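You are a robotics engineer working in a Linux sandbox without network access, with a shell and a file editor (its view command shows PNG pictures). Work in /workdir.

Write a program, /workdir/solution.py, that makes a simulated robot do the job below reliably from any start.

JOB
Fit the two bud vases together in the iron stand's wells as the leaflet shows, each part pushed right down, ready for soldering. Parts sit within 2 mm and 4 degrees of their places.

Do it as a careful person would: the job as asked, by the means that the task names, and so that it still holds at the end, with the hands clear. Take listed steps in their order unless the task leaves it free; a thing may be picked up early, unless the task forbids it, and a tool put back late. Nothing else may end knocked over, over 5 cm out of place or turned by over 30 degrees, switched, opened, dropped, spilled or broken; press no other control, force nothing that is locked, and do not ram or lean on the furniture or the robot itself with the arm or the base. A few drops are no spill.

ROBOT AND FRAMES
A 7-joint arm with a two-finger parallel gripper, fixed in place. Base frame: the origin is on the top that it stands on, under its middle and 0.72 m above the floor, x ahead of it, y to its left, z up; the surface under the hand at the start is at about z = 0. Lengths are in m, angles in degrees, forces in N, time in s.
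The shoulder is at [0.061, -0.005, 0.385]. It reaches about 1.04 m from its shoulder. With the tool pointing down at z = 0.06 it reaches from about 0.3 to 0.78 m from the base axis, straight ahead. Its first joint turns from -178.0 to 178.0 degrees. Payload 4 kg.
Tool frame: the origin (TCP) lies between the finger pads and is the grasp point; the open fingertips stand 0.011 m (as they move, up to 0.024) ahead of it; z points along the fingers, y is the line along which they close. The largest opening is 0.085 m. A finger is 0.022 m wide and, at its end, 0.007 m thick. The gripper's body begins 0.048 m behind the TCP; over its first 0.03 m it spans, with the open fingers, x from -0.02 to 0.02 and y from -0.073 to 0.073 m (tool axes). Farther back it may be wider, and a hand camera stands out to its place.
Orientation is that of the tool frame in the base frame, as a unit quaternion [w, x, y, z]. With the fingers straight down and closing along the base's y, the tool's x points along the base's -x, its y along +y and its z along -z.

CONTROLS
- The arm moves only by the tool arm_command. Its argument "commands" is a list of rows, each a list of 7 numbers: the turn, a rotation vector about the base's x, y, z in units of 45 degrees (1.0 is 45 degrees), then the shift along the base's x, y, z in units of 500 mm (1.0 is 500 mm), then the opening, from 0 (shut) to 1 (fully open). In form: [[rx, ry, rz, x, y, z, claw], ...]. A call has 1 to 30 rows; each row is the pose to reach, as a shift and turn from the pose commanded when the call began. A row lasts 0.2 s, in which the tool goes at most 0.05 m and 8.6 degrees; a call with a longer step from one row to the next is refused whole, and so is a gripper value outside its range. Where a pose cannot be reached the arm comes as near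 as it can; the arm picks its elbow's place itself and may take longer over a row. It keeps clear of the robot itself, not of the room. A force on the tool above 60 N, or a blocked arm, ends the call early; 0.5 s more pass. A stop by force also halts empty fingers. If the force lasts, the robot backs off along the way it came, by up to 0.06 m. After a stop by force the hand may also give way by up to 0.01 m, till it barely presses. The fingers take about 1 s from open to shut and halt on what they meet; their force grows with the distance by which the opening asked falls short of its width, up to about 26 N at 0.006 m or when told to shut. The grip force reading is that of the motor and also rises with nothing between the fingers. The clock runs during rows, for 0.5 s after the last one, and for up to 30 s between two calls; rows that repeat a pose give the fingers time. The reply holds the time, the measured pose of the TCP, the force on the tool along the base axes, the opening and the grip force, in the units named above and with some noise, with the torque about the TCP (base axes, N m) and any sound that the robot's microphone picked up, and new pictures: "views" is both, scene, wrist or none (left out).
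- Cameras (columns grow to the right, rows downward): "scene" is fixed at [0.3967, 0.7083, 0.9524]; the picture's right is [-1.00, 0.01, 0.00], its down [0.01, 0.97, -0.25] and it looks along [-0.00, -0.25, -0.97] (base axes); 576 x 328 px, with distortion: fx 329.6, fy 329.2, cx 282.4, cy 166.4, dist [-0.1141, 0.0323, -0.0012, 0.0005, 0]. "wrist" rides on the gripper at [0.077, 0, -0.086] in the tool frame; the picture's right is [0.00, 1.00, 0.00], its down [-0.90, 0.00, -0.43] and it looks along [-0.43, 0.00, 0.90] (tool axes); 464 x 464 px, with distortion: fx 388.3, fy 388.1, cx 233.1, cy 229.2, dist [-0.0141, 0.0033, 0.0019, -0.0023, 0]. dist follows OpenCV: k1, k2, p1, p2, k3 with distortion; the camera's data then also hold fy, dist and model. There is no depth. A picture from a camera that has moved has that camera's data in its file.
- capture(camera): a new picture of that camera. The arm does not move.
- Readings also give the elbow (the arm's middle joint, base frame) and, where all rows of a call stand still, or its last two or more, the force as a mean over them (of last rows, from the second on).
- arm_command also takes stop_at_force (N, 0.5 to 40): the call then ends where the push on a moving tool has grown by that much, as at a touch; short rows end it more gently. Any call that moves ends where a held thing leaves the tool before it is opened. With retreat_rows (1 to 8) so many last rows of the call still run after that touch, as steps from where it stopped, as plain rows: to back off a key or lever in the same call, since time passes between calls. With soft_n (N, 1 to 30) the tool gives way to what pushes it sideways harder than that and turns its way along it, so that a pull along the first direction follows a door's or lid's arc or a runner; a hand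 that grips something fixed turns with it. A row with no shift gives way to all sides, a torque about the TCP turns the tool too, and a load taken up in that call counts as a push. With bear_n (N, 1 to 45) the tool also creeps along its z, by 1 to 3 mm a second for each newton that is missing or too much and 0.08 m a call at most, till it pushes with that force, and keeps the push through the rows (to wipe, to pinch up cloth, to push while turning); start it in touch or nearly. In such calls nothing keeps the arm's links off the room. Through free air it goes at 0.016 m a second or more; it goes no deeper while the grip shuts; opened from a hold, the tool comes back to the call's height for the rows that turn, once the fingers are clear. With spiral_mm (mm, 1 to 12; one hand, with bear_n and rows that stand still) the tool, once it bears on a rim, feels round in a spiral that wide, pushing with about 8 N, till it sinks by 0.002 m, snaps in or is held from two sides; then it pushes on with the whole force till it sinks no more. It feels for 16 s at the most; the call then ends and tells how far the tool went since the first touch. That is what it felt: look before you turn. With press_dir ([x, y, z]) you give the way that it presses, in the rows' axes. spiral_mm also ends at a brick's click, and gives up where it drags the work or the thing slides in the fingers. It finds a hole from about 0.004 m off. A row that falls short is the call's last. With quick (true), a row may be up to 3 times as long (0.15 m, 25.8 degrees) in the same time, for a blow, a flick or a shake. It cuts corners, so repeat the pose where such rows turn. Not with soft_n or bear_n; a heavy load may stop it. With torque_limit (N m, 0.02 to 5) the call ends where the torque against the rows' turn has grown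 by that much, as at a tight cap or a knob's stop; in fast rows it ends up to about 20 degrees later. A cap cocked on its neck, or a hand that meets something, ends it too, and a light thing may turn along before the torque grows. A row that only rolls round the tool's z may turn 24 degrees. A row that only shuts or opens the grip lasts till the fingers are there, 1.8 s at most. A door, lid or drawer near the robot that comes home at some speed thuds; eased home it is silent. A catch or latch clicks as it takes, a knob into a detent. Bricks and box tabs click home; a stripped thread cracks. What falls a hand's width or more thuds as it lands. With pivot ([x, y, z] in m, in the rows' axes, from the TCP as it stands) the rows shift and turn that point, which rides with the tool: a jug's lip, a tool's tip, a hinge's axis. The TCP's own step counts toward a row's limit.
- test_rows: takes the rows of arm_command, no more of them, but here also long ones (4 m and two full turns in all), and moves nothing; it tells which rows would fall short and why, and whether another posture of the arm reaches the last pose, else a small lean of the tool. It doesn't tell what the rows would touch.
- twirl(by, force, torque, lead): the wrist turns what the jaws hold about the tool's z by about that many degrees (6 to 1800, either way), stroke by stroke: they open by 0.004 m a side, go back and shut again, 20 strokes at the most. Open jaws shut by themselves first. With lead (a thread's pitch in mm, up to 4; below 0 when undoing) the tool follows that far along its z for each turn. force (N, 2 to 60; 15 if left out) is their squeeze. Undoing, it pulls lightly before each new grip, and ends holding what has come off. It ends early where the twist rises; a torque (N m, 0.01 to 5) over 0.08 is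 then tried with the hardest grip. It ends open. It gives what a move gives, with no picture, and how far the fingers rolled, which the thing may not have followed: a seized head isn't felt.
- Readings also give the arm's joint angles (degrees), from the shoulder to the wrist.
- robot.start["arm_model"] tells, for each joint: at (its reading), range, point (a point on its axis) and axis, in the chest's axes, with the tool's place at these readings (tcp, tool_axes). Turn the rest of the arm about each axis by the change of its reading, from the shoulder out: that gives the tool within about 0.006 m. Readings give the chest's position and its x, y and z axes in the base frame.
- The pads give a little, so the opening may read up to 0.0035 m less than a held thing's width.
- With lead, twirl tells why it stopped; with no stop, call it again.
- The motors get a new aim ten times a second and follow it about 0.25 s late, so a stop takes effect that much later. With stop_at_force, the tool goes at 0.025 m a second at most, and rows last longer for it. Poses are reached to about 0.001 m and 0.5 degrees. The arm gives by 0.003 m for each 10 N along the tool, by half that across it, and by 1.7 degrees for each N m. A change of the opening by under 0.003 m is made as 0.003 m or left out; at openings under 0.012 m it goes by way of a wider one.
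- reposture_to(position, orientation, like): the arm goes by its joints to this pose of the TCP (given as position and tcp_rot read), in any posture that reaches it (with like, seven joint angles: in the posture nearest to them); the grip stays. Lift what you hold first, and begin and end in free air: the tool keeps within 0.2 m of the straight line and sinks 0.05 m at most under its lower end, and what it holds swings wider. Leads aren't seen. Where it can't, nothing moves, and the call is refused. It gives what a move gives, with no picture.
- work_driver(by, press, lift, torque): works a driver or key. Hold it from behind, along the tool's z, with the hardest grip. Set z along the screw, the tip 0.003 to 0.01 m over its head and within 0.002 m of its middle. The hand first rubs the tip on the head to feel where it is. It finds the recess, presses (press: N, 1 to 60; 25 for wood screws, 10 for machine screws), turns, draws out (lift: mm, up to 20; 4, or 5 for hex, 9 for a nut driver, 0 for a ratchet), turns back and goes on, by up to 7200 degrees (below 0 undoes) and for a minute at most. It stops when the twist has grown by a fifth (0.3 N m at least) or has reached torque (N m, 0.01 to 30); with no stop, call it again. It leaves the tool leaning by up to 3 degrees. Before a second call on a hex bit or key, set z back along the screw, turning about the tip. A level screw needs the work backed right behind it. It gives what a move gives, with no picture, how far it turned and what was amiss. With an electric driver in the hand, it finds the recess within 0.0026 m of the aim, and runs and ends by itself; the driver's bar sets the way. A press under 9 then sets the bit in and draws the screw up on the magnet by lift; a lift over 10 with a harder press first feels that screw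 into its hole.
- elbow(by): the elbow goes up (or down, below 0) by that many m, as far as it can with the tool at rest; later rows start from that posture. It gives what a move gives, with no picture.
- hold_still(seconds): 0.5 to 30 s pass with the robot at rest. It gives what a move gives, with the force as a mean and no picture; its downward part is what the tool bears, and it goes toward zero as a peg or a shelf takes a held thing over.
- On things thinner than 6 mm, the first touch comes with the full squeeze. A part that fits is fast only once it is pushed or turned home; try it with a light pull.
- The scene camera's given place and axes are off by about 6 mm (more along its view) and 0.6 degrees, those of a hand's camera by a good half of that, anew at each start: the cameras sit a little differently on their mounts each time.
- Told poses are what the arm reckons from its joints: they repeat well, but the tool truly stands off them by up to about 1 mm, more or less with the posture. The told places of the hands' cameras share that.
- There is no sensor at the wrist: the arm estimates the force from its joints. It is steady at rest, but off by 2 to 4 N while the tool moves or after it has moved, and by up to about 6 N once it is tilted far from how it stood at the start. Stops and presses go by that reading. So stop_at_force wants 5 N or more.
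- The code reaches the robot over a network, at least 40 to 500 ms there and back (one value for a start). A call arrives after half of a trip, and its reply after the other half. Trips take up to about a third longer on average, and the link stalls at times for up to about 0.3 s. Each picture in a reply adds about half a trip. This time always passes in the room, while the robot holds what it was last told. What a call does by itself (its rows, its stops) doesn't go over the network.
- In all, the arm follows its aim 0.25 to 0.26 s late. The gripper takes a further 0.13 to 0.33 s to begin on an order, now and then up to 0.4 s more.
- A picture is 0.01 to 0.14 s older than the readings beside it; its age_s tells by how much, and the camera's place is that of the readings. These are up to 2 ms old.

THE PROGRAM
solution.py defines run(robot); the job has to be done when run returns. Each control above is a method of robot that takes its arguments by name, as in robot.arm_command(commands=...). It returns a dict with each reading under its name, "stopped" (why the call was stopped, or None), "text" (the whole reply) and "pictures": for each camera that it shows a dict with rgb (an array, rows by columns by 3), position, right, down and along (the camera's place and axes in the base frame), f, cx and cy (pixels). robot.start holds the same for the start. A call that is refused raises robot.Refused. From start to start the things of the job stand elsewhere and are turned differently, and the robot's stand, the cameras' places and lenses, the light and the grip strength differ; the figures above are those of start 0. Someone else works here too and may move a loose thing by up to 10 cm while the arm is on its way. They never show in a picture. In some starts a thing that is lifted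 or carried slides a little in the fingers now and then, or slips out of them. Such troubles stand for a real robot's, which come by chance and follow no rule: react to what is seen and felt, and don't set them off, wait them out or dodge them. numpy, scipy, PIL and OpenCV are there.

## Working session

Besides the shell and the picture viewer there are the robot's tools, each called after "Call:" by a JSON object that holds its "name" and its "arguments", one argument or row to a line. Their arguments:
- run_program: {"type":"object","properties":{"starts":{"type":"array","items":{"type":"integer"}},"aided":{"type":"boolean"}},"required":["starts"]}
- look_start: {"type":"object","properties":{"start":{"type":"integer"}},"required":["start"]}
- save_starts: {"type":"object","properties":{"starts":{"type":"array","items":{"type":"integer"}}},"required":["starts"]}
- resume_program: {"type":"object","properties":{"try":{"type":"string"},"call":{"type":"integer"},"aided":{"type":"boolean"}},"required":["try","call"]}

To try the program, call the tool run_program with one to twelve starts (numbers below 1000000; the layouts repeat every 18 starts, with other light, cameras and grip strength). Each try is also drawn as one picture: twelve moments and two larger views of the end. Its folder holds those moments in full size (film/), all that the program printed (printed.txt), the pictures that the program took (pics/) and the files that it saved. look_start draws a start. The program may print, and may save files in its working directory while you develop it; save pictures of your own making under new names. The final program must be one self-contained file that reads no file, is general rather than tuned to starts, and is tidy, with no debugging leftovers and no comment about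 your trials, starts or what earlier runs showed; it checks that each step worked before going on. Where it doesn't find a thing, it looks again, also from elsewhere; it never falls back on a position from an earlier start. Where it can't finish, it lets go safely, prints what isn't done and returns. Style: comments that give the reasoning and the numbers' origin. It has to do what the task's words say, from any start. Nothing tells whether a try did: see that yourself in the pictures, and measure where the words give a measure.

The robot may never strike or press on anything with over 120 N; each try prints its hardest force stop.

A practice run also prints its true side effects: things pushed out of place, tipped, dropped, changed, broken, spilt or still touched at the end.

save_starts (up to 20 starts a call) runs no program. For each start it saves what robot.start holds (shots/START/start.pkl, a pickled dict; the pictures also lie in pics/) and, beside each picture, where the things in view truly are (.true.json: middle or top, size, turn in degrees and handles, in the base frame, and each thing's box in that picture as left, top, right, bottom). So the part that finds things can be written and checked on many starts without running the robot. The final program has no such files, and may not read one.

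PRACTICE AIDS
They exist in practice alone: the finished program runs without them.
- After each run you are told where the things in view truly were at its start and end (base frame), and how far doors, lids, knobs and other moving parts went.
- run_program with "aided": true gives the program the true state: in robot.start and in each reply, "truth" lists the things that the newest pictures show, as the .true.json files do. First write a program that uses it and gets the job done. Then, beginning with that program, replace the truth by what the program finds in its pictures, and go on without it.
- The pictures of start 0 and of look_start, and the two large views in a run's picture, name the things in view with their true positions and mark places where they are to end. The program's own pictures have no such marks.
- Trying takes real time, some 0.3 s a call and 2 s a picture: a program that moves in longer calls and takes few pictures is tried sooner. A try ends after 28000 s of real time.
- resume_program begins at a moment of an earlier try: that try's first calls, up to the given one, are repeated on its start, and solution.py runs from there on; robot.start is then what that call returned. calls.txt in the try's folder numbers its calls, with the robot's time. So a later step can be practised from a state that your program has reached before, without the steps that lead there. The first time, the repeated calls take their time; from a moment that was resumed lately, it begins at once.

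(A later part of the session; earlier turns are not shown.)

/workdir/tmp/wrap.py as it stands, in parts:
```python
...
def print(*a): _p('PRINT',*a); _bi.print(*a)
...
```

```bash
cd /workdir && cat src/p7_job.py; cat tmp/wrap.py tmp/build.py
```

```text
# ---------------------------------------------------------------- the job

SURVEY_HEIGHT = 0.30    # the fingers then pass over finished vases and the leaflet
SEATED = 4 * MM         # a part that has caught on a rim stays 6 mm or more above its seat
PATIENCE = 6            # setbacks in a row before giving up

# Along the board, turn and height of the hand: with the stand at both sides of the picture, and
# close up with the hand turned as it is for fitting.
CALIBRATION_VIEWS = ((-0.13, 0, SURVEY_HEIGHT), (0.13, 0, SURVEY_HEIGHT),
                     (0.02, -90, 0.17), (0, 0, 0.17), (-0.02, 90, 0.17))


class Fitter:
    def __init__(self, robot):
        self.robot, self.arm = robot, Arm(robot)
        self.bench = None
        self.held = None            # the part in the fingers, in the tool frame
        self.surveyed = False       # whether nothing has been handled since the last survey
        self.suspect = None         # the vase whose top part may not be where it should

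    # ------------------------------------------------ getting about

    def body(self, opening):
        """The hand and what it holds, as points in the tool frame."""
        if self.held:
            return np.vstack([hand_points(self.held.kind.width), self.held.rings[::4].reshape(-1, 3)])
        return np.vstack([hand_points(opening), hand_points(self.arm.opening)])

    def travel(self, goal, opening=FULL_OPENING):
        """Go straight up, across above everything, and down toward the goal as far as the air
        is free. An empty hand takes the given opening on the way."""
        arm, relief, body = self.arm, Relief(self.bench), self.body(opening)
        height = relief.clear_height([arm.pose] + arm.pose.path(goal, 0.01, 7), body)
        if arm.pose.place[2] < height - 5 * MM:
            arm.go(arm.pose.at_height(height), step=0.025)
        if not self.held:
            arm.opening = opening
        arm.go(goal.at_height(max(goal.place[2], height)))
        height = max(goal.place[2], relief.clear_height([goal], body))
        if arm.pose.place[2] > height + MM:
            arm.go(goal.at_height(height))

    def first_in_reach(self, options, pose_of):
        """The first option whose pose the arm can come down to, or None."""
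        for option in options[:30]:
            pose = pose_of(option)
            if self.arm.reaches(pose.shifted(0.1 * UP), pose):
                return option
        return None

    def look_at(self, place, turn_by, height):
        """A picture of a place with the open hand out of the way, from a side given by the turn."""
        yaw = self.bench.outward + turn_by
        # The camera looks back toward the fingers, so a high hand has to stand farther out.
        self.travel(Pose(place + 0.3 * (height - 0.17) * heading(yaw), yaw).at_height(height))
        return self.arm.look()

    # ------------------------------------------------ finding things

    def find_bench(self):
        """Find the stand roughly in the scene picture, then exactly with the wrist camera."""
        picture, ruled_out = self.robot.start['pictures']['scene'], []
        for _ in range(4):
            middle, direction = find_board(picture, ruled_out)
            self.bench = Bench(Stand(np.append(middle[:2], STAND_TOP), direction))
            view = self.look_at(middle, 0, SURVEY_HEIGHT + 0.03)
            stand = find_stand(view, self.bench.stand, 0.06)
            if view.agreement(stand)[0] > PLAUSIBLE:
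                self.bench = Bench(stand)
                views = [view] + [self.look_at(self.bench.to_base([u, 0, 0]), by, height)
                                  for u, by, height in CALIBRATION_VIEWS]
                stand = calibrate(views, self.bench.stand)
                if np.mean([view.agreement(stand)[0] for view in views]) > PLAUSIBLE:
                    self.bench = Bench(stand)
                    return
            ruled_out.append(middle)
            picture = self.robot.capture(camera='scene')['pictures']['scene']
        self.bench = None
        raise Setback('the stand was not found')

    def survey(self, least_rounds):
        """Find all the loose parts: from above the board first, and as long as any is missing,
        from other sides and over the table round it."""
        bench, views = self.bench, []
        rounds = ([(-0.16, 0, 0), (0, 0, 0), (0.16, 0, 0)],         # along, outward, turn
                  [(0.17, 0, 70), (0.03, 0, -70), (-0.03, 0, 70), (-0.17, 0, -70)],
                  [(-0.28, 0.06, -30), (-0.1, 0.13, 0), (0.1, 0.13, 0), (0.28, 0.06, 30)])
        for done, stations in enumerate(rounds, 1):
            new = [self.look_at(bench.to_base([u, v, 0]), by, SURVEY_HEIGHT) for u, v, by in stations]
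            if not views:
                self.check_stand(new)
            views += new
            if take_stock(bench, views, new) and done >= least_rounds:
                break
        self.surveyed = True

    def check_stand(self, views):
        """If the stand has been moved, find it again; the vases go with it."""
        bench, old, view = self.bench, self.bench.stand, views[1]
        found = find_stand(view, old, 0.12)
        if view.agreement(found)[0] > view.agreement(old)[0] + 0.15:
            bench.stand = new = refine(views, found, sliding(found))
            rotation = new.frame.T @ old.frame
            for vase in bench.vases.values():
                vase[:] = [part.moved(rotation, new.middle - rotation @ old.middle) for part in vase]

    def confirm(self, part):
        """Look at a loose part and bring its pose up to date."""
        bench, view = self.bench, self.arm.look()
        others = bench.others(part)
        seen = locate([view], part, others)
        if likeness([view], seen, others) < PLAUSIBLE:
            bench.refuted.append(part)
            raise Setback(f'a {part.kind.name} is not where it was')
        bench.loose[bench.loose.index(part)] = seen
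        return seen, view

    def check_neighbours(self, view, part):
        """A part that has gone from its place may now be in the hand's way."""
        for other in self.bench.loose:
            rest = self.bench.others(other)
            if other is not part and view.agreement(other, rest)[1] > 0.8:
                if likeness([view], locate([view], other, rest, 4 * MM), rest) < PLAUSIBLE - 0.05:
                    raise Setback(f'a {other.kind.name} has been moved')

    def inspect(self, side):
        """See that a vase's top part is in its place, if need be from several sides. If it is
        not, it counts as a loose part again."""
        vase, well = self.bench.vases[side], self.bench.stand.well(side)
        others = self.bench.others(vase[-1])
        for turn_by in (-90 * side, 0, 90 * side):
            self.travel(Pose(well, self.bench.outward + turn_by).at_height(vase[-1].top + 0.07))
            view = self.arm.look()
            seen = locate([view], vase[-1], others, 3 * MM)
            if likeness([view], seen, others) > PLAUSIBLE \
                    and np.linalg.norm((seen.base - well)[:2]) < 3.5 * MM:
                vase[-1] = replace(seen, base=(seen.base + vase[-1].base) / 2)
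                return
        raise Setback(f'a {vase.pop().kind.name} is not in its place')

    # ------------------------------------------------ handling parts

    def plan_grip(self, part):
        return self.first_in_reach(grips(self.bench, part), lambda grip: grip.pose(part))

    def pick(self, kind):
        """Take a loose part of that kind; the one nearest the stand, while the vases are low."""
        arm, bench = self.arm, self.bench
        parts = [part for part in bench.loose if part.kind is kind]
        for part in sorted(parts, key=lambda part: np.linalg.norm(part.middle - bench.middle)):
            grip = self.plan_grip(part)
            if grip:
                break
        else:
            raise Setback(f'no {kind.name} was found that the hand can get at')

        self.travel(Pose(part.middle, grip.yaw).at_height(part.top + 0.09), grip.opening)
        part, view = self.confirm(part)
        if not self.surveyed:
            self.check_neighbours(view, part)
        self.surveyed = False
        grip = self.plan_grip(part) or grip
        self.travel(grip.pose(part), grip.opening)
        arm.go(grip.pose(part).shifted(0.045 * UP), step=0.02)
        part, _ = self.confirm(part)
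        if arm.feel(grip.pose(part).shifted(0.03 * UP)) or arm.feel(grip.pose(part)):
            raise Setback(f'the hand met something on its way down to a {kind.name}')
        part, _ = self.confirm(part)
        arm.feel(grip.pose(part))

        # The pads give by up to 3.5 mm.
        if abs(arm.set_fingers(0) - 2 * kind.radius(grip.height) + MM) > 4 * MM:
            arm.set_fingers(grip.opening)
            bench.refuted.append(part)
            raise Setback(f'the fingers did not close on a {kind.name}')
        bench.loose.remove(part)
        view = arm.look()
        self.hold(view, locate([view], part, bench.others(), 3 * MM))
        arm.go(arm.pose.shifted(0.02 * UP), step=0.01)
        return grip

    def hold(self, view, part):
        self.held = part.moved(view.tool.T, -view.tool.T @ view.tcp)

    def holding(self):
        return self.held is not None and self.arm.reply['width'] > 6 * MM

    def follow(self):
        """See how the part sits in the fingers now; returns it in the base frame, and the view."""
        view = self.arm.look()
        if not self.holding():
            raise Setback(f'a {self.held.kind.name} slipped out of the fingers')
        part = follow_in_hand(view, self.held.moved(view.tool, view.tcp))
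        self.hold(view, part)
        return part, view

    def bring(self, side):
        """Bring the held part upright over a vase, a little aside so that the camera sees past it.
        Returns the yaw and the opening to fit it with, and where to aim its base."""
        for _ in range(3):
            seating = self.first_in_reach(seatings(self.bench, self.held, side), lambda s: s[0])
            if not seating:
                raise Setback(f'a {self.held.kind.name} cannot be fitted as it is held')
            pose, opening = seating
            rise = self.bench.summit(side) + 0.06 - self.bench.seat(side)[2]
            self.travel(pose.shifted(rise * UP - 0.035 * heading(pose.yaw)))
            part, view = self.follow()
            if part.lean < 10:
                return pose.yaw, opening, self.aim(view, part, side)
        raise Setback(f'a {part.kind.name} swings in the fingers')

    def aim(self, view, part, side):
        """Each joint has about a millimetre of play, which would add up if each part were centred
        on the last. So aim at the well's axis, as far as the play on the joint below allows."""
        bench, seat = self.bench, self.bench.seat(side)
        spigots = [below for below in bench.vases[side] if below.kind is not BEAD]
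        thing = spigots[-1] if spigots else bench.stand
        others = bench.others(thing) + [part]
        seen = refine([view], thing, sliding(thing), others, (4, 3, 2, 1.5))
        agreed, in_sight = view.agreement(seen, others)
        if in_sight < 0.3:
            seen = thing
        elif agreed < PLAUSIBLE - 0.05:
            self.suspect = side
            raise Setback('the vase is not as it was left')
        joint = (seen.base + thing.base) / 2 if spigots else (seen.well(side) + seat) / 2
        off = (joint - seat) * [1, 1, 0]
        return seat + off * (1 - 0.8 * MM / max(np.linalg.norm(off), 0.8 * MM))

    def fit(self, side):
        """Put the held part on a vase, push it right down and let go."""
        arm, kind = self.arm, self.held.kind
        yaw, opening, seat = self.bring(side)
        hover = np.append(seat[:2], self.bench.summit(side) + 0.015)
        arm.go(erecting(self.held, hover, yaw).at_height(arm.pose.place[2]))

        def gap():
            return arm.measured().carry(self.held.base)[2] - seat[2]

        for force in (10, 14, 18):
            for _ in range(3):
                arm.feel(erecting(self.held, hover, yaw))
                part, _ = self.follow()
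                if part.lean < 2.5 and np.linalg.norm(part.base - hover) < 4 * MM:
                    break
            lined_up = arm.pose.shifted(hover - part.base)
            arm.feel(lined_up.shifted(-0.011 * UP))
            arm.feel(lined_up.shifted(seat - hover - 5 * MM * UP), force=6, step=1.5 * MM)
            if gap() > SEATED:
                arm.spiral(force)
            if gap() < SEATED:
                # The arm is a spring of 2 N a millimetre: this pushes with 8 N more, then eases.
                touching = arm.pose
                arm.run(touching.path(touching.shifted(-4 * MM * UP), 2 * MM, 7))
                arm.run(arm.pose.path(touching, 2 * MM, 7))
                part, _ = self.follow()             # in case only the fingers went down
                if abs(part.base[2] - seat[2]) < SEATED:
                    self.let_go(opening)
                    self.bench.vases[side].append(Part(kind, seat, UP))
                    self.inspect(side)
                    return
        self.suspect = side
        raise Setback(f'a {kind.name} would not go down')

    def let_go(self, opening):
        self.held = None
        if self.arm.set_fingers(opening) < opening - 4 * MM:
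            self.arm.set_fingers(opening)
        self.arm.go(self.arm.pose.shifted(0.04 * UP), step=0.015)

    def set_down(self):
        """Put the held part down on the board, to be taken afresh."""
        arm = self.arm
        opening = min(arm.reply['width'] + 0.015, FULL_OPENING)
        hand = open_hand(opening, arm.reply['width'])
        pose = self.first_in_reach(lay_downs(self.bench, self.held, hand, arm.pose.place), lambda p: p)
        if not pose:
            raise Setback('there is no free spot to put a part down')
        self.travel(pose)
        arm.feel(pose.shifted(-3 * MM * UP), force=6, step=3 * MM)
        self.let_go(opening)

    def free_hand(self):
        if self.holding():
            self.set_down()
        self.held = None

    # ------------------------------------------------ the whole

    def recover(self, setbacks):
        """Free the hand and find out how things stand; more thoroughly after more setbacks."""
        self.free_hand()
        if not self.bench:
            self.find_bench()
        self.survey(least_rounds=setbacks)
        side, self.suspect = self.suspect, None
        if side and self.bench.vases[side]:
            self.inspect(side)

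    def build(self):
        """Work through the leaflet's steps. After a setback, look round and go on from there."""
        setbacks, progress, settled = Counter(), 0, False
        while True:
            try:
                if not settled:
                    self.recover(setbacks[progress])
                    settled = True
                vases = self.bench.vases
                side = min(SIDES, key=lambda side: len(vases[side]))
                if len(vases[side]) == len(STEPS):
                    for side in SIDES:
                        self.inspect(side)
                    return
                grip = self.pick(STEPS[len(vases[side])])
                if grip.height != self.held.kind.grip:
                    raise Setback(f'a {self.held.kind.name} has to be stood up first')
                self.fit(side)
            except Setback as setback:
                print(f'Setback: {setback}.')
                settled, progress = False, len(self.bench.built) if self.bench else 0
                setbacks[progress] += 1
                if setbacks[progress] > PATIENCE:
                    return

    def finish(self):
        """Take the empty hand clear, and tell what is not done."""
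        if not self.bench:
            print('Not done: the stand was not found, and no part was touched.')
            return
        try:
            self.free_hand()
            self.travel(Pose(self.bench.to_base([0, 0.1, SURVEY_HEIGHT + 0.03]), self.bench.outward))
        except Setback as setback:
            print(f'The hand could not be taken clear: {setback}.')
        left = ', '.join(f'{n} x {kind.name}' for kind, n in self.bench.left_to_fit().items())
        print(f'Not done: still to be fitted are {left}.' if left else 'Both vases are fitted.')


def run(robot):
    fitter = Fitter(robot)
    fitter.build()
    fitter.finish()


# ======== development wrapper
import pickle as _pk, time as _time, traceback as _tb, builtins as _bi
np.set_printoptions(suppress=True,linewidth=200,precision=1)
_f=open('dbg.txt','w'); _LOG=[]; _S={}
_NAME={'vase foot':'foot','brass bead':'bead','engraved belly':'belly','vase shoulder':'shoulder','vase neck':'neck','flared mouth':'mouth'}
def _p(*a): _bi.print('%6.1f #%d'%(_S['fit'].arm.reply['time_s'],_S.get('calls',0)),*a,file=_f,flush=True)
def print(*a): _p('PRINT',*a); _bi.print(*a)
def _true(part,reply=None):
    reply=reply or _S['fit'].arm.reply
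    c=[t for t in reply.get('truth',[]) if _NAME.get(t['name'])==part.kind.name]
    if not c: return None
    return min(c,key=lambda t:np.linalg.norm(t['centre']-part.middle))
def _err(part,view=None):
    t=_true(part)
    if not t: return ''
    e=part.middle-t['centre']
    if t['tilt']<5: e[2]=part.bottom-t['foot_top_z'][0]
    y=np.radians(_S['fit'].arm.pose.yaw); e=turn([0,0,-y])@e
    return 'err %s tilt %d'%(e*1e3,t['tilt'])
def _log(tag,**kw):
    L=dict(_S['fit'].arm.reply); L['pictures']={k:{**v,'rgb':None} for k,v in L['pictures'].items()}
    f=_S['fit']; b=f.bench
    ser=lambda p:(p.kind.name,p.base,p.axis)
    _LOG.append((tag,L,dict(mount=(f.arm.mount.place,f.arm.mount.axes),held=f.held and ser(f.held),stand=b and (b.stand.middle,b.stand.axis),
        loose=b and [ser(p) for p in b.loose],vases=b and {s:[ser(p) for p in v] for s,v in b.vases.items()},stack=[x.name for x in _tb.extract_stack()[-8:-2]],**kw)))
def _wrap(owner,name,after):
    old=getattr(owner,name) if isinstance(owner,type) else globals()[name]
    def new(*a,**k):
        t=_time.process_time(); r=old(*a,**k); after(r,_time.process_time()-t,*a,**k); return r
    if isinstance(owner,type): setattr(owner,name,new)
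    else: globals()[name]=new
def _a_run(r,dt,arm,poses,**o):
    L=arm.reply; e=(np.array(L['position'])-poses[-1].place)*1e3
    if 'sound' in L: _p('  ! sound',L['sound'])
    if r and not ('as much as' in r and o.get('stop_at_force')==6): _p('  ! stopped',r[:70],e,L['force'],o)
    elif not r and abs(e).max()>3 and len(poses)>3: _p('  ! short',e,L['text'][:200].replace('\n',' '))
    if o.get('stop_at_force')==6 and _S['fit'].held: _p('  touch',bool(r),'base z %.1f'%(arm.measured().carry(_S['fit'].held.base)[2]*1e3),L['force'])
_wrap(Arm,'run',_a_run)
_wrap(Arm,'look',lambda r,dt,a:_log('look'))
_wrap(Arm,'reaches',lambda r,dt,a,*g: r or _p('  unreachable',g[-1].place*1e3,round(g[-1].yaw),round(g[-1].tilt)))
_wrap(Arm,'spiral',lambda r,dt,a,f:_p('  ! SPIRAL',f,'base z %.1f'%(a.measured().carry(_S['fit'].held.base)[2]*1e3)))
_wrap(Arm,'set_fingers',lambda r,dt,a,o: o==0 and _p('  width',r,a.reply['grasp_force']))
_wrap(None,'calibrate',lambda r,dt,V,s:_p('calibrate',r.middle*1e3,'%.2f'%bearing(r.axis),[round(float(v.agreement(r)[0]),2) for v in V],[t['centre'] for t in _S['fit'].arm.reply.get('truth',[]) if 'stand' in t['name']]))
_wrap(None,'take_stock',lambda r,dt,b,V,N:_p('stock',r,'%.0fs'%dt,' | '.join('%s %.2f %s%s'%(p.kind.name[:3],likeness(V,p,b.built),np.round(b.to_board(p.middle)*1e3).astype(int),' lean %d'%p.lean if p.lean>1 else '') for p in b.loose)))
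_wrap(Fitter,'plan_grip',lambda g,dt,f,p:_p('== %s'%p.kind.name,np.round(f.bench.to_board(p.middle)*1e3),'lean %d'%p.lean,g and 'h %.0f yaw %.0f tilt %d open %.0f crowd %.1f'%(g.height*1e3,g.yaw-f.bench.outward,g.tilt,g.opening*1e3,Relief(f.bench).crowding(g.pose(p).carry(open_hand(g.opening,2*p.kind.radius(g.height)))))))
_wrap(Fitter,'confirm',lambda r,dt,f,p:_p('  confirm moved',(r[0].base-p.base)*1e3,'like %.2f'%likeness([r[1]],r[0],f.bench.others(r[0])),_err(r[0])))
_wrap(Fitter,'hold',lambda r,dt,f,v,p:_p('  held',f.held.at(p.kind.grip)*1e3,'lean %.1f'%p.lean,'like %.2f'%likeness([v],p),_err(p),'z %.1f'%(p.base[2]*1e3),'F',f.arm.reply['force']))
_wrap(Fitter,'aim',lambda r,dt,f,v,p,s:_p('  aim',s,(r-f.bench.seat(s))*1e3,'seat z %.1f'%(r[2]*1e3),'yaw %.0f tilt %.1f roll %.1f'%(f.arm.pose.yaw-f.bench.outward,f.arm.pose.tilt,f.arm.pose.roll)))
def _a_inspect(r,dt,f,s):
    p=f.bench.vases[s][-1]; t=_true(p); st=[x for x in f.arm.reply.get('truth',[]) if 'stand' in x['name']]
    _p('  done',p.kind.name,s,'est off',(p.base-f.bench.stand.well(s))[:2]*1e3,'like %.2f'%likeness([View(f.arm.reply,f.arm.mount)],p,f.bench.others(p)),
       t and ('true off',(t['centre']-f.bench.stand.well(s))[:2]*1e3,'z',t['foot_top_z'][0],'tilt',t['tilt']),st and (st[0]['centre']-f.bench.stand.middle)[:2]*1e3)
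_wrap(Fitter,'inspect',_a_inspect)
_wrap(Fitter,'set_down',lambda r,dt,f:_p('  ! set down',f.arm.pose.place*1e3,round(f.arm.pose.yaw),round(f.arm.pose.tilt)))
class _Robot:
    def __init__(s,r): s.r=r; s.start=r.start; s.Refused=r.Refused
    def __getattr__(s,n):
        def call(**k):
            _S['calls']=_S.get('calls',0)+1; return getattr(s.r,n)(**k)
        return call
def run(robot):
    _S['fit']=f=Fitter(_Robot(robot))
    try:
        globals().get('_before',lambda f:None)(f)
        f.build(); f.finish()
    except Exception:
        _p(_tb.format_exc()); raise
    finally:
        _p('cpu %.0f'%_time.process_time()); _pk.dump(_LOG,open('log.pkl','wb'))
import glob,sys
s=''.join(open(f).read() for f in sorted(glob.glob('/workdir/src/p[0-9]*.py')))
for extra in sys.argv[1:]: s+=open('/workdir/tmp/'+extra+'.py').read()
compile(s,'solution.py','exec'); open('/workdir/solution.py','w').write(s); print(len(s.splitlines()),'lines')
```

```bash
cd /workdir && cat tmp/dev.py; cat tmp/u1.py; ls runs; ls shots/0; cat shots/0/*.true.json | head -80
```

```text
import sys,glob,pickle,json,os,time
import numpy as np, cv2
np.set_printoptions(suppress=True,linewidth=200,precision=3)
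for f in sorted(glob.glob('/workdir/src/p[0-9]*.py')): exec(compile(open(f).read(),f,'exec'))
NAME={'vase foot':'FOOT','brass bead':'BEAD','engraved belly':'BELLY','vase shoulder':'SHOULDER','vase neck':'NECK','flared mouth':'MOUTH'}
def loadrun(d):
    s=int(d.split('start')[1]); L=pickle.load(open(d+'/log.pkl','rb'))
    start=pickle.load(open(f'/workdir/shots/{s}/start.pkl','rb')) if os.path.exists(f'/workdir/shots/{s}/start.pkl') else None
    files=[f for f in sorted(glob.glob(d+'/pics/*_wrist.png'),key=lambda f:int(os.path.basename(f).split('_')[0])) if '000_' not in f]
    out=[]
    for (t,l),f in zip([(t,l) for t,l in L if 'wrist' in l['pictures']],files):
        l['pictures']['wrist']['rgb']=cv2.imread(f)[:,:,::-1].copy(); out.append((t,l))
    return start,out
def truth(l):
    return [(Part(globals()[NAME[t['name']]],np.r_[t['centre'][:2],t['foot_top_z'][0]],UP),t['tilt']) for t in l['truth'] if t['name'] in NAME]
def overlay(view,things,others=(),sc=3,pad=12,gamma=.7,size=None):
    P=np.vstack([view.outline(t,others,step=2)[0] for t in things]); uv=view.project(P)
    if not len(uv): uv=np.zeros((1,2))
    im=cv2.resize((255*(view.picture['rgb'][:,:,::-1]/255.)**gamma).astype(np.uint8),None,fx=sc,fy=sc,interpolation=cv2.INTER_CUBIC)
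    for p in uv: cv2.circle(im,(int(round((p[0]+.5)*sc-.5)),int(round((p[1]+.5)*sc-.5))),1 if sc>2 else 0,(0,255,0),-1)
    lo=np.maximum(uv.min(0)-pad,0).astype(int)*sc; hi=(uv.max(0)+pad).astype(int)*sc
    im=im[lo[1]:hi[1],lo[0]:hi[0]]
    if size: f=size/max(im.shape[:2]); im=cv2.resize(im,None,fx=f,fy=f,interpolation=cv2.INTER_AREA)
    return im
def montage(ims,cols,out='/workdir/tmp/m.png'):
    h=max(i.shape[0] for i in ims); w=max(i.shape[1] for i in ims)
    M=np.zeros(((len(ims)+cols-1)//cols*h,cols*w,3),np.uint8)
    for k,i in enumerate(ims): M[k//cols*h:k//cols*h+i.shape[0],k%cols*w:k%cols*w+i.shape[1]]=i
    cv2.imwrite(out,M)
RUNS=['/workdir/runs/006_start2']+[f'/workdir/runs/007_start{s}' for s in (0,1,3,4,5,6,7,8,9,10)]
def loadcal(d):
    start,L=loadrun(d); m=Mount(start); c=pickle.load(open('/workdir/tmp/cal.pkl','rb'))[d]; m.place,m.axes=c[:2]
    return L,m,Bench(Stand(*c[2:]))
KN={k.name:k for k in STEPS}
def loadnew(d):
    """list of (reply, state, view) of a run made with the wrapper"""
    L=pickle.load(open(d+'/log.pkl','rb'))
    files=[f for f in sorted(glob.glob(d+'/pics/*_wrist.png'),key=lambda f:int(os.path.basename(f).split('_')[0])) if not os.path.basename(f).startswith('000_')]
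    out=[]
    assert len(files)==len(L),(len(files),len(L))
    return [(l,s,f) for (t,l,s),f in zip(L,files)]
def mkview(item,mount=None):
    l,s,f=item; l['pictures']['wrist']['rgb']=cv2.imread(f)[:,:,::-1].copy()
    m=Mount(l)
    m.told_axes=TOLD.get(os.path.dirname(f),m.told_axes)
    m.place,m.axes=mount or s['mount']
    return View(l,m)
TOLD={}
def mkpart(t): return Part(KN[t[0]],t[1],t[2])
def mkbench(s):
    b=Bench(Stand(*s['stand'])); b.loose=[mkpart(t) for t in s['loose']]; b.vases={k:[mkpart(t) for t in v] for k,v in s['vases'].items()}; return b
exec(open('/workdir/tmp/dev.py').read())
cal={}
for d in RUNS[int(sys.argv[1]):int(sys.argv[2])]:
    start,L=loadrun(d); m=Mount(start); V=[View(l,m) for t,l in L[:6]]; t0=time.time()
    mid,dirn=find_board(start['pictures']['scene'],[])
    b=Bench(Stand(np.append(mid[:2],STAND_TOP),dirn)); st=find_stand(V[0],b.stand,.06); a0=V[0].agreement(st)
    st=calibrate(V,Bench(st).stand); b=Bench(st)
    T=[t for t in L[0][1]['truth'] if 'stand' in t['name']][0]
    print(d[-8:],'out %.1f'%b.outward,np.round(a0,2),(st.middle[:2]-T['centre'][:2])*1e3,np.round([v.agreement(st)[0] for v in V],2),'%.1fs'%(time.time()-t0)); t0=time.time()
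    ok=take_stock(b,V[:3],V[:3]); TT=[x for t,l in L[:3] for x in truth(l)]
    out=[]
    for p in b.loose:
        q=min((q for q,_ in TT),key=lambda q:np.linalg.norm(q.base-p.base))
        out.append('%s%s %.2f %.1f'%(p.kind.name[:3],'' if q.kind is p.kind and p.lean<1 else '!!!'+q.kind.name+str(b.to_board(p.base))+str(p.lean),likeness(V[:3],p),np.linalg.norm(q.base-p.base)*1e3))
    print('  ',ok,len(b.loose),' | '.join(out),'%.1fs'%(time.time()-t0)); t0=time.time()
    cal[d]=(m,b)
    for q,_ in TT:
        if not any(np.linalg.norm(q.base-p.base)<.008 for p in b.loose): print('   MISSED',q.kind.name,b.to_board(q.base),[round(likeness([v],locate(V[:3],q)),2) for v in V[:3]])
    continue
    r=Relief(b); print('   relief %.2f'%(time.time()-t0),r.layers.dtype); t0=time.time()
    g=grips(b,b.loose[0]); print('   grips %.2f'%(time.time()-t0),len(g),g[0])
002_start1
003_start13
004_start13
005_start13
006_start2
006_start8
007_start0
007_start1
007_start10
007_start3
007_start4
007_start5
007_start6
007_start7
007_start8
007_start9
008_start5
009_start2
010_start0
010_start2
010_start5
pics
start.pklcat: 'shots/0/*.true.json': No such file or directory
```

View /workdir/start0/pics/000_wrist.png

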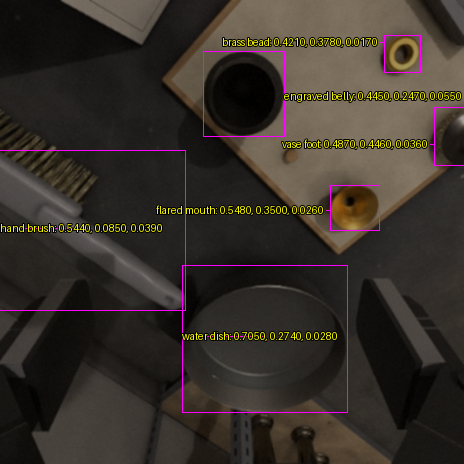

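View /workdir/start0/pics/000_scene.png

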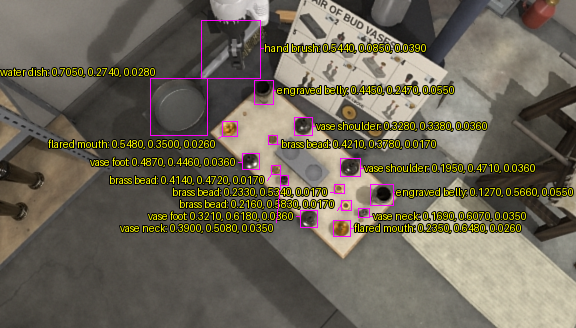

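```bash
cd /workdir && ls shots/0/pics; python3 - <<'E'
import json
d=json.load(open('/workdir/shots/0/pics/'+[f for f in __import__('os').listdir('/workdir/shots/0/pics') if 'scene' in f and 'true' in f][0]))
print(type(d)); 
for t in (d if isinstance(d,list) else d.get('things',d)): print(t)
E
cat runs/010_start0/dbg.txt | tail -60
```

```text
000_scene.json
000_scene.png
000_scene.true.json
000_wrist.json
000_wrist.png
000_wrist.true.json
<class 'dict'>
{'name': 'vase foot', 'centre': [0.487, 0.446, 0.036], 'size': [0.048, 0.048, 0.047], 'yaw': -149.0, 'tilt': 0, 'foot_top_z': [0.012, 0.059], 'box': [242, 153, 259, 169]}
{'name': 'vase foot', 'centre': [0.321, 0.618, 0.036], 'size': [0.048, 0.048, 0.047], 'yaw': -115.0, 'tilt': 0, 'foot_top_z': [0.012, 0.059], 'box': [300, 210, 317, 227]}
{'name': 'brass bead', 'centre': [0.414, 0.472, 0.017], 'size': [0.027, 0.027, 0.01], 'yaw': -48.0, 'tilt': 0, 'foot_top_z': [0.012, 0.022], 'box': [271, 165, 280, 174]}
{'name': 'brass bead', 'centre': [0.216, 0.583, 0.017], 'size': [0.027, 0.027, 0.01], 'yaw': 135.0, 'tilt': 0, 'foot_top_z': [0.012, 0.022], 'box': [341, 200, 351, 210]}
{'name': 'engraved belly', 'centre': [0.445, 0.247, 0.055], 'size': [0.054, 0.054, 0.085], 'yaw': 135.0, 'tilt': 0, 'foot_top_z': [0.012, 0.097], 'box': [254, 80, 273, 104]}
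{'name': 'engraved belly', 'centre': [0.127, 0.566, 0.055], 'size': [0.054, 0.054, 0.085], 'yaw': 135.0, 'tilt': 0, 'foot_top_z': [0.012, 0.097], 'box': [370, 184, 393, 205]}
{'name': 'vase shoulder', 'centre': [0.328, 0.338, 0.036], 'size': [0.054, 0.054, 0.048], 'yaw': 5.0, 'tilt': 0, 'foot_top_z': [0.012, 0.06], 'box': [294, 117, 312, 135]}
{'name': 'vase shoulder', 'centre': [0.195, 0.471, 0.036], 'size': [0.054, 0.054, 0.048], 'yaw': 97.0, 'tilt': 0, 'foot_top_z': [0.012, 0.06], 'box': [340, 158, 360, 176]}
{'name': 'brass bead', 'centre': [0.421, 0.378, 0.017], 'size': [0.027, 0.027, 0.01], 'yaw': 135.0, 'tilt': 0, 'foot_top_z': [0.012, 0.022], 'box': [268, 135, 277, 144]}
{'name': 'brass bead', 'centre': [0.233, 0.534, 0.017], 'size': [0.027, 0.027, 0.01], 'yaw': 166.0, 'tilt': 0, 'foot_top_z': [0.012, 0.022], 'box': [334, 184, 344, 193]}
{'name': 'vase neck', 'centre': [0.39, 0.508, 0.035], 'size': [0.021, 0.021, 0.045], 'yaw': 49.0, 'tilt': 0, 'foot_top_z': [0.012, 0.057], 'box': [280, 175, 288, 185]}
{'name': 'vase neck', 'centre': [0.169, 0.607, 0.035], 'size': [0.021, 0.021, 0.045], 'yaw': 28.0, 'tilt': 0, 'foot_top_z': [0.012, 0.057], 'box': [358, 208, 369, 217]}
{'name': 'flared mouth', 'centre': [0.548, 0.35, 0.026], 'size': [0.044, 0.044, 0.028], 'yaw': 135.0, 'tilt': 0, 'foot_top_z': [0.012, 0.04], 'box': [222, 121, 237, 136]}
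{'name': 'flared mouth', 'centre': [0.235, 0.648, 0.026], 'size': [0.044, 0.044, 0.028], 'yaw': 20.0, 'tilt': 0, 'foot_top_z': [0.012, 0.04], 'box': [333, 220, 350, 236]}
{'name': 'hand brush', 'centre': [0.544, 0.085, 0.039], 'size': [0.284, 0.036, 0.078], 'yaw': -129.0, 'tilt': 0, 'foot_top_z': [0.0, 0.078], 'handles': [[0.598, 0.151, 0.063]], 'box': [201, 20, 260, 78]}
{'name': 'water dish', 'centre': [0.705, 0.274, 0.028], 'size': [0.17, 0.166, 0.056], 'yaw': 135.0, 'tilt': 0, 'foot_top_z': [0.0, 0.056], 'box': [150, 78, 207, 135]}
 526.1 #283   held [ 0.3  0.1 15.8] lean 0.0 like 0.62 err [-1.4 -0.6  0. ] tilt 0 z 12.0 F [-2.6, 1.3, 0.1]
 534.2 #288   held [ 1.2  0.2 14.3] lean 1.2 like 0.71 err [0.3 0.3 0.9] tilt 0 z 212.5 F [-2.6, -0.1, -2.0]
 534.2 #288   aim 1 [0. 0. 0.] seat z 143.7 yaw -90 tilt 0.3 roll 0.2
 541.5 #291   held [ 1.2  0.2 14.4] lean 0.5 like 0.65 err [ 0.8 -0.3  1.6] tilt 1 z 165.8 F [-2.4, 0.1, -0.5]
 547.0 #293   touch True base z 145.5 [-2.9, -0.4, -1.5]
 550.9 #296   held [ 1.2  0.1 14.6] lean 0.6 like 0.63 err [ 0.1 -0.9  0.8] tilt 0 z 145.1 F [-3.2, 0.7, 0.1]
 558.3 #300   done shoulder 1 est off [-0.1  0.3] like 0.65 ('true off', array([0.3, 0.1]), 'z', 0.144, 'tilt', 0) [ 0.4 -0. ]
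 558.3 #300 == bead [-44.  66.  17.] lean 0 None
 558.3 #301 == bead [175.   5.  17.] lean 0 h 5 yaw 70 tilt 0 open 46 crowd 2.5
 568.0 #305   confirm moved [ 1.  -0.8  0. ] like 0.51 err [-0.4  0.3  0. ] tilt 0
 568.0 #306 == bead [174.   5.  17.] lean 0 h 5 yaw 60 tilt 0 open 46 crowd 2.5
 572.5 #309   confirm moved [-0.1  0.1  0. ] like 0.61 err [-0.2  0.3  0. ] tilt 0
 577.8 #312   confirm moved [-0.1  0.2  0. ] like 0.62 err [-0.   0.3  0. ] tilt 0
 581.0 #314   width 0.0267 25.7
 582.0 #315   held [ 0.4  0.1 20.5] lean 0.0 like 0.65 err [-0.8  0.5  0. ] tilt 0 z 12.0 F [-3.7, 0.0, -0.7]
 591.6 #320   held [ 0.2  0.1 20.3] lean 0.8 like 0.80 err [-0.5  0.3  0.2] tilt 0 z 251.3 F [-2.4, 1.2, -1.0]
 591.6 #320   aim -1 [0. 0. 0.] seat z 172.7 yaw 90 tilt 0.1 roll 0.2
 598.1 #323   held [ 0.3  0.1 20.1] lean 0.5 like 0.70 err [-0.7  0.3  0.8] tilt 1 z 206.9 F [-3.1, -1.0, -1.5]
 604.8 #325   touch True base z 173.6 [-2.0, 0.0, 0.4]
 608.7 #328   held [-0.1  0.1 20.5] lean 1.2 like 0.69 err [-0.6 -0.2 -0.1] tilt 0 z 173.2 F [-2.3, 0.4, -0.5]
 615.3 #332   done bead -1 est off [ 0.4 -0.3] like 0.52 ('true off', array([ 0.6, -0.2]), 'z', 0.173, 'tilt', 0) [ 0.4 -0. ]
 615.3 #332 == bead [-44.  66.  17.] lean 0 None
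 615.3 #332 PRINT Setback: no bead was found that the hand can get at.
 626.4 #338 stock True 0s mou 0.73 [207  65  26] | mou 0.72 [-225   75   26] | bea 0.61 [-44  66  17] | nec 0.61 [225 -11  34] | nec 0.59 [-1 75 34]
 626.4 #338 == bead [-44.  66.  17.] lean 0 None
 626.4 #338 PRINT Setback: no bead was found that the hand can get at.
 638.5 #344 stock True 0s mou 0.73 [208  65  26] | mou 0.71 [-225   75   26] | bea 0.60 [-44  66  17] | nec 0.62 [-1 75 34] | nec 0.60 [226 -11  34]
 666.0 #355 stock True 0s mou 0.68 [-225   76   26] | mou 0.63 [207  65  26] | bea 0.63 [-44  66  17] | nec 0.65 [-1 75 34] | nec 0.60 [225 -11  34]
 666.0 #355 == bead [-44.  66.  17.] lean 0 None
 666.0 #355 PRINT Setback: no bead was found that the hand can get at.
 677.0 #361 stock True 0s mou 0.75 [207  65  26] | mou 0.68 [-225   75   26] | bea 0.60 [-44  66  17] | nec 0.61 [-1 75 34] | nec 0.59 [226 -11  34]
 704.6 #372 stock True 1s mou 0.69 [-225   75   26] | mou 0.69 [208  65  26] | bea 0.65 [-44  66  17] | nec 0.66 [-1 75 34] | nec 0.62 [225 -11  34]
 714.6 #377   ! short [ 54.1 -55.9  -0.4] time_s: 714.6 position: [0.4385, 0.5903, 0.2996] tcp_rot: [-0.003, 0.924, 0.383, 0.002] force: [-2.8, 0.3, -1.8] wrist_torque: [-0.11, -0.52, -0.03] width: 0.0848 grasp_force: 0.2 joint angles: [57.0,
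 719.4 #379   ! short [145.9 -88.1  -1.4] time_s: 719.4 position: [0.3361, 0.6461, 0.2986] tcp_rot: [0.0, 0.879, 0.477, 0.005] force: [-3.2, -0.7, -1.5] wrist_torque: [0.06, -0.72, -0.16] width: 0.0848 grasp_force: 0.1 joint angles: [67.0, 71
 720.5 #380 stock True 1s mou 0.71 [207  65  26] | mou 0.71 [-225   75   26] | bea 0.64 [-44  66  17] | nec 0.66 [-1 75 34] | nec 0.64 [225 -11  34]
 720.5 #380 == bead [-44.  66.  17.] lean 0 None
 720.5 #380 PRINT Setback: no bead was found that the hand can get at.
 733.5 #386 stock True 0s mou 0.75 [207  65  26] | mou 0.71 [-225   75   26] | bea 0.59 [-44  66  17] | nec 0.59 [225 -11  34] | nec 0.58 [-1 75 34]
 761.0 #397 stock True 1s mou 0.69 [-225   75   26] | mou 0.68 [207  65  26] | bea 0.64 [-44  66  17] | nec 0.64 [-1 75 34] | nec 0.63 [225 -11  34]
 772.0 #402   ! short [ 45.4 -48.9  -0.7] time_s: 772.0 position: [0.4298, 0.5973, 0.2993] tcp_rot: [-0.004, 0.923, 0.384, 0.002] force: [-1.6, -0.6, -1.4] wrist_torque: [0.13, -0.33, -0.02] width: 0.0848 grasp_force: 0.0 joint angles: [58.3,
 776.2 #404   ! short [149.2 -87.8  -1.7] time_s: 776.2 position: [0.3394, 0.6464, 0.2983] tcp_rot: [-0.004, 0.881, 0.473, 0.005] force: [-2.4, 0.6, -0.3] wrist_torque: [-0.02, -0.5, 0.02] width: 0.0848 grasp_force: 0.1 joint angles: [67.0, 7
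 777.3 #405 stock True 1s mou 0.72 [-225   75   26] | mou 0.70 [207  65  26] | bea 0.63 [-44  66  17] | nec 0.65 [225 -11  34] | nec 0.65 [-1 75 34]
 777.3 #405 == bead [-44.  66.  17.] lean 0 None
 777.3 #405 PRINT Setback: no bead was found that the hand can get at.
 788.6 #411 stock True 0s mou 0.73 [207  65  26] | mou 0.69 [-225   75   26] | bea 0.62 [-44  66  17] | nec 0.63 [-1 75 34] | nec 0.60 [225 -11  34]
 816.4 #422 stock True 1s mou 0.71 [-225   75   26] | mou 0.69 [207  65  26] | bea 0.64 [-44  66  17] | nec 0.67 [-1 75 34] | nec 0.64 [225 -11  34]
 827.2 #427   ! short [ 45.5 -49.   -0.8] time_s: 827.2 position: [0.4299, 0.5972, 0.2992] tcp_rot: [-0.002, 0.924, 0.382, 0.003] force: [-2.5, 0.4, -1.4] wrist_torque: [0.04, -0.57, -0.02] width: 0.0848 grasp_force: 0.1 joint angles: [58.8, 
 831.5 #429   ! short [149.  -87.4  -2. ] time_s: 831.5 position: [0.3392, 0.6468, 0.298] tcp_rot: [-0.004, 0.882, 0.47, 0.005] force: [-4.3, -0.4, -1.7] wrist_torque: [0.02, -0.7, -0.18] width: 0.0848 grasp_force: 0.0 joint angles: [67.3, 71
 832.5 #430 stock True 1s mou 0.73 [-225   75   26] | mou 0.70 [207  65  26] | bea 0.63 [-44  66  17] | nec 0.67 [-1 75 34] | nec 0.66 [225 -11  34]
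 832.5 #430 == bead [-44.  66.  17.] lean 0 None
 832.5 #430 PRINT Setback: no bead was found that the hand can get at.
 845.7 #436 stock True 0s mou 0.73 [207  65  26] | mou 0.69 [-225   75   26] | bea 0.63 [-44  66  17] | nec 0.62 [-1 75 34] | nec 0.60 [225 -11  34]
 873.2 #447 stock True 0s mou 0.69 [-225   76   26] | mou 0.69 [207  65  26] | bea 0.64 [-44  66  17] | nec 0.66 [-1 75 34] | nec 0.63 [225 -11  34]
 884.0 #452   ! short [ 46.  -49.6  -1.3] time_s: 884.0 position: [0.4304, 0.5966, 0.2987] tcp_rot: [-0.002, 0.923, 0.384, 0.002] force: [-4.1, -1.2, -0.8] wrist_torque: [0.17, -0.69, 0.1] width: 0.0848 grasp_force: 0.0 joint angles: [59.1, 7
 888.0 #454   ! short [149.  -87.7  -1.6] time_s: 888.0 position: [0.3392, 0.6465, 0.2984] tcp_rot: [-0.003, 0.881, 0.473, 0.004] force: [-1.9, 0.8, -1.0] wrist_torque: [-0.25, -0.39, -0.06] width: 0.0848 grasp_force: 0.0 joint angles: [67.6,
 889.0 #455 stock True 1s mou 0.72 [-225   75   26] | mou 0.72 [207  65  26] | bea 0.64 [-44  66  17] | nec 0.66 [-1 75 34] | nec 0.64 [225 -11  34]
 889.0 #455 == bead [-44.  66.  17.] lean 0 None
 889.0 #455 PRINT Setback: no bead was found that the hand can get at.
 892.4 #456 PRINT Not done: still to be fitted are 2 x neck, 2 x mouth, 1 x bead.
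 892.4 #456 cpu 111
```

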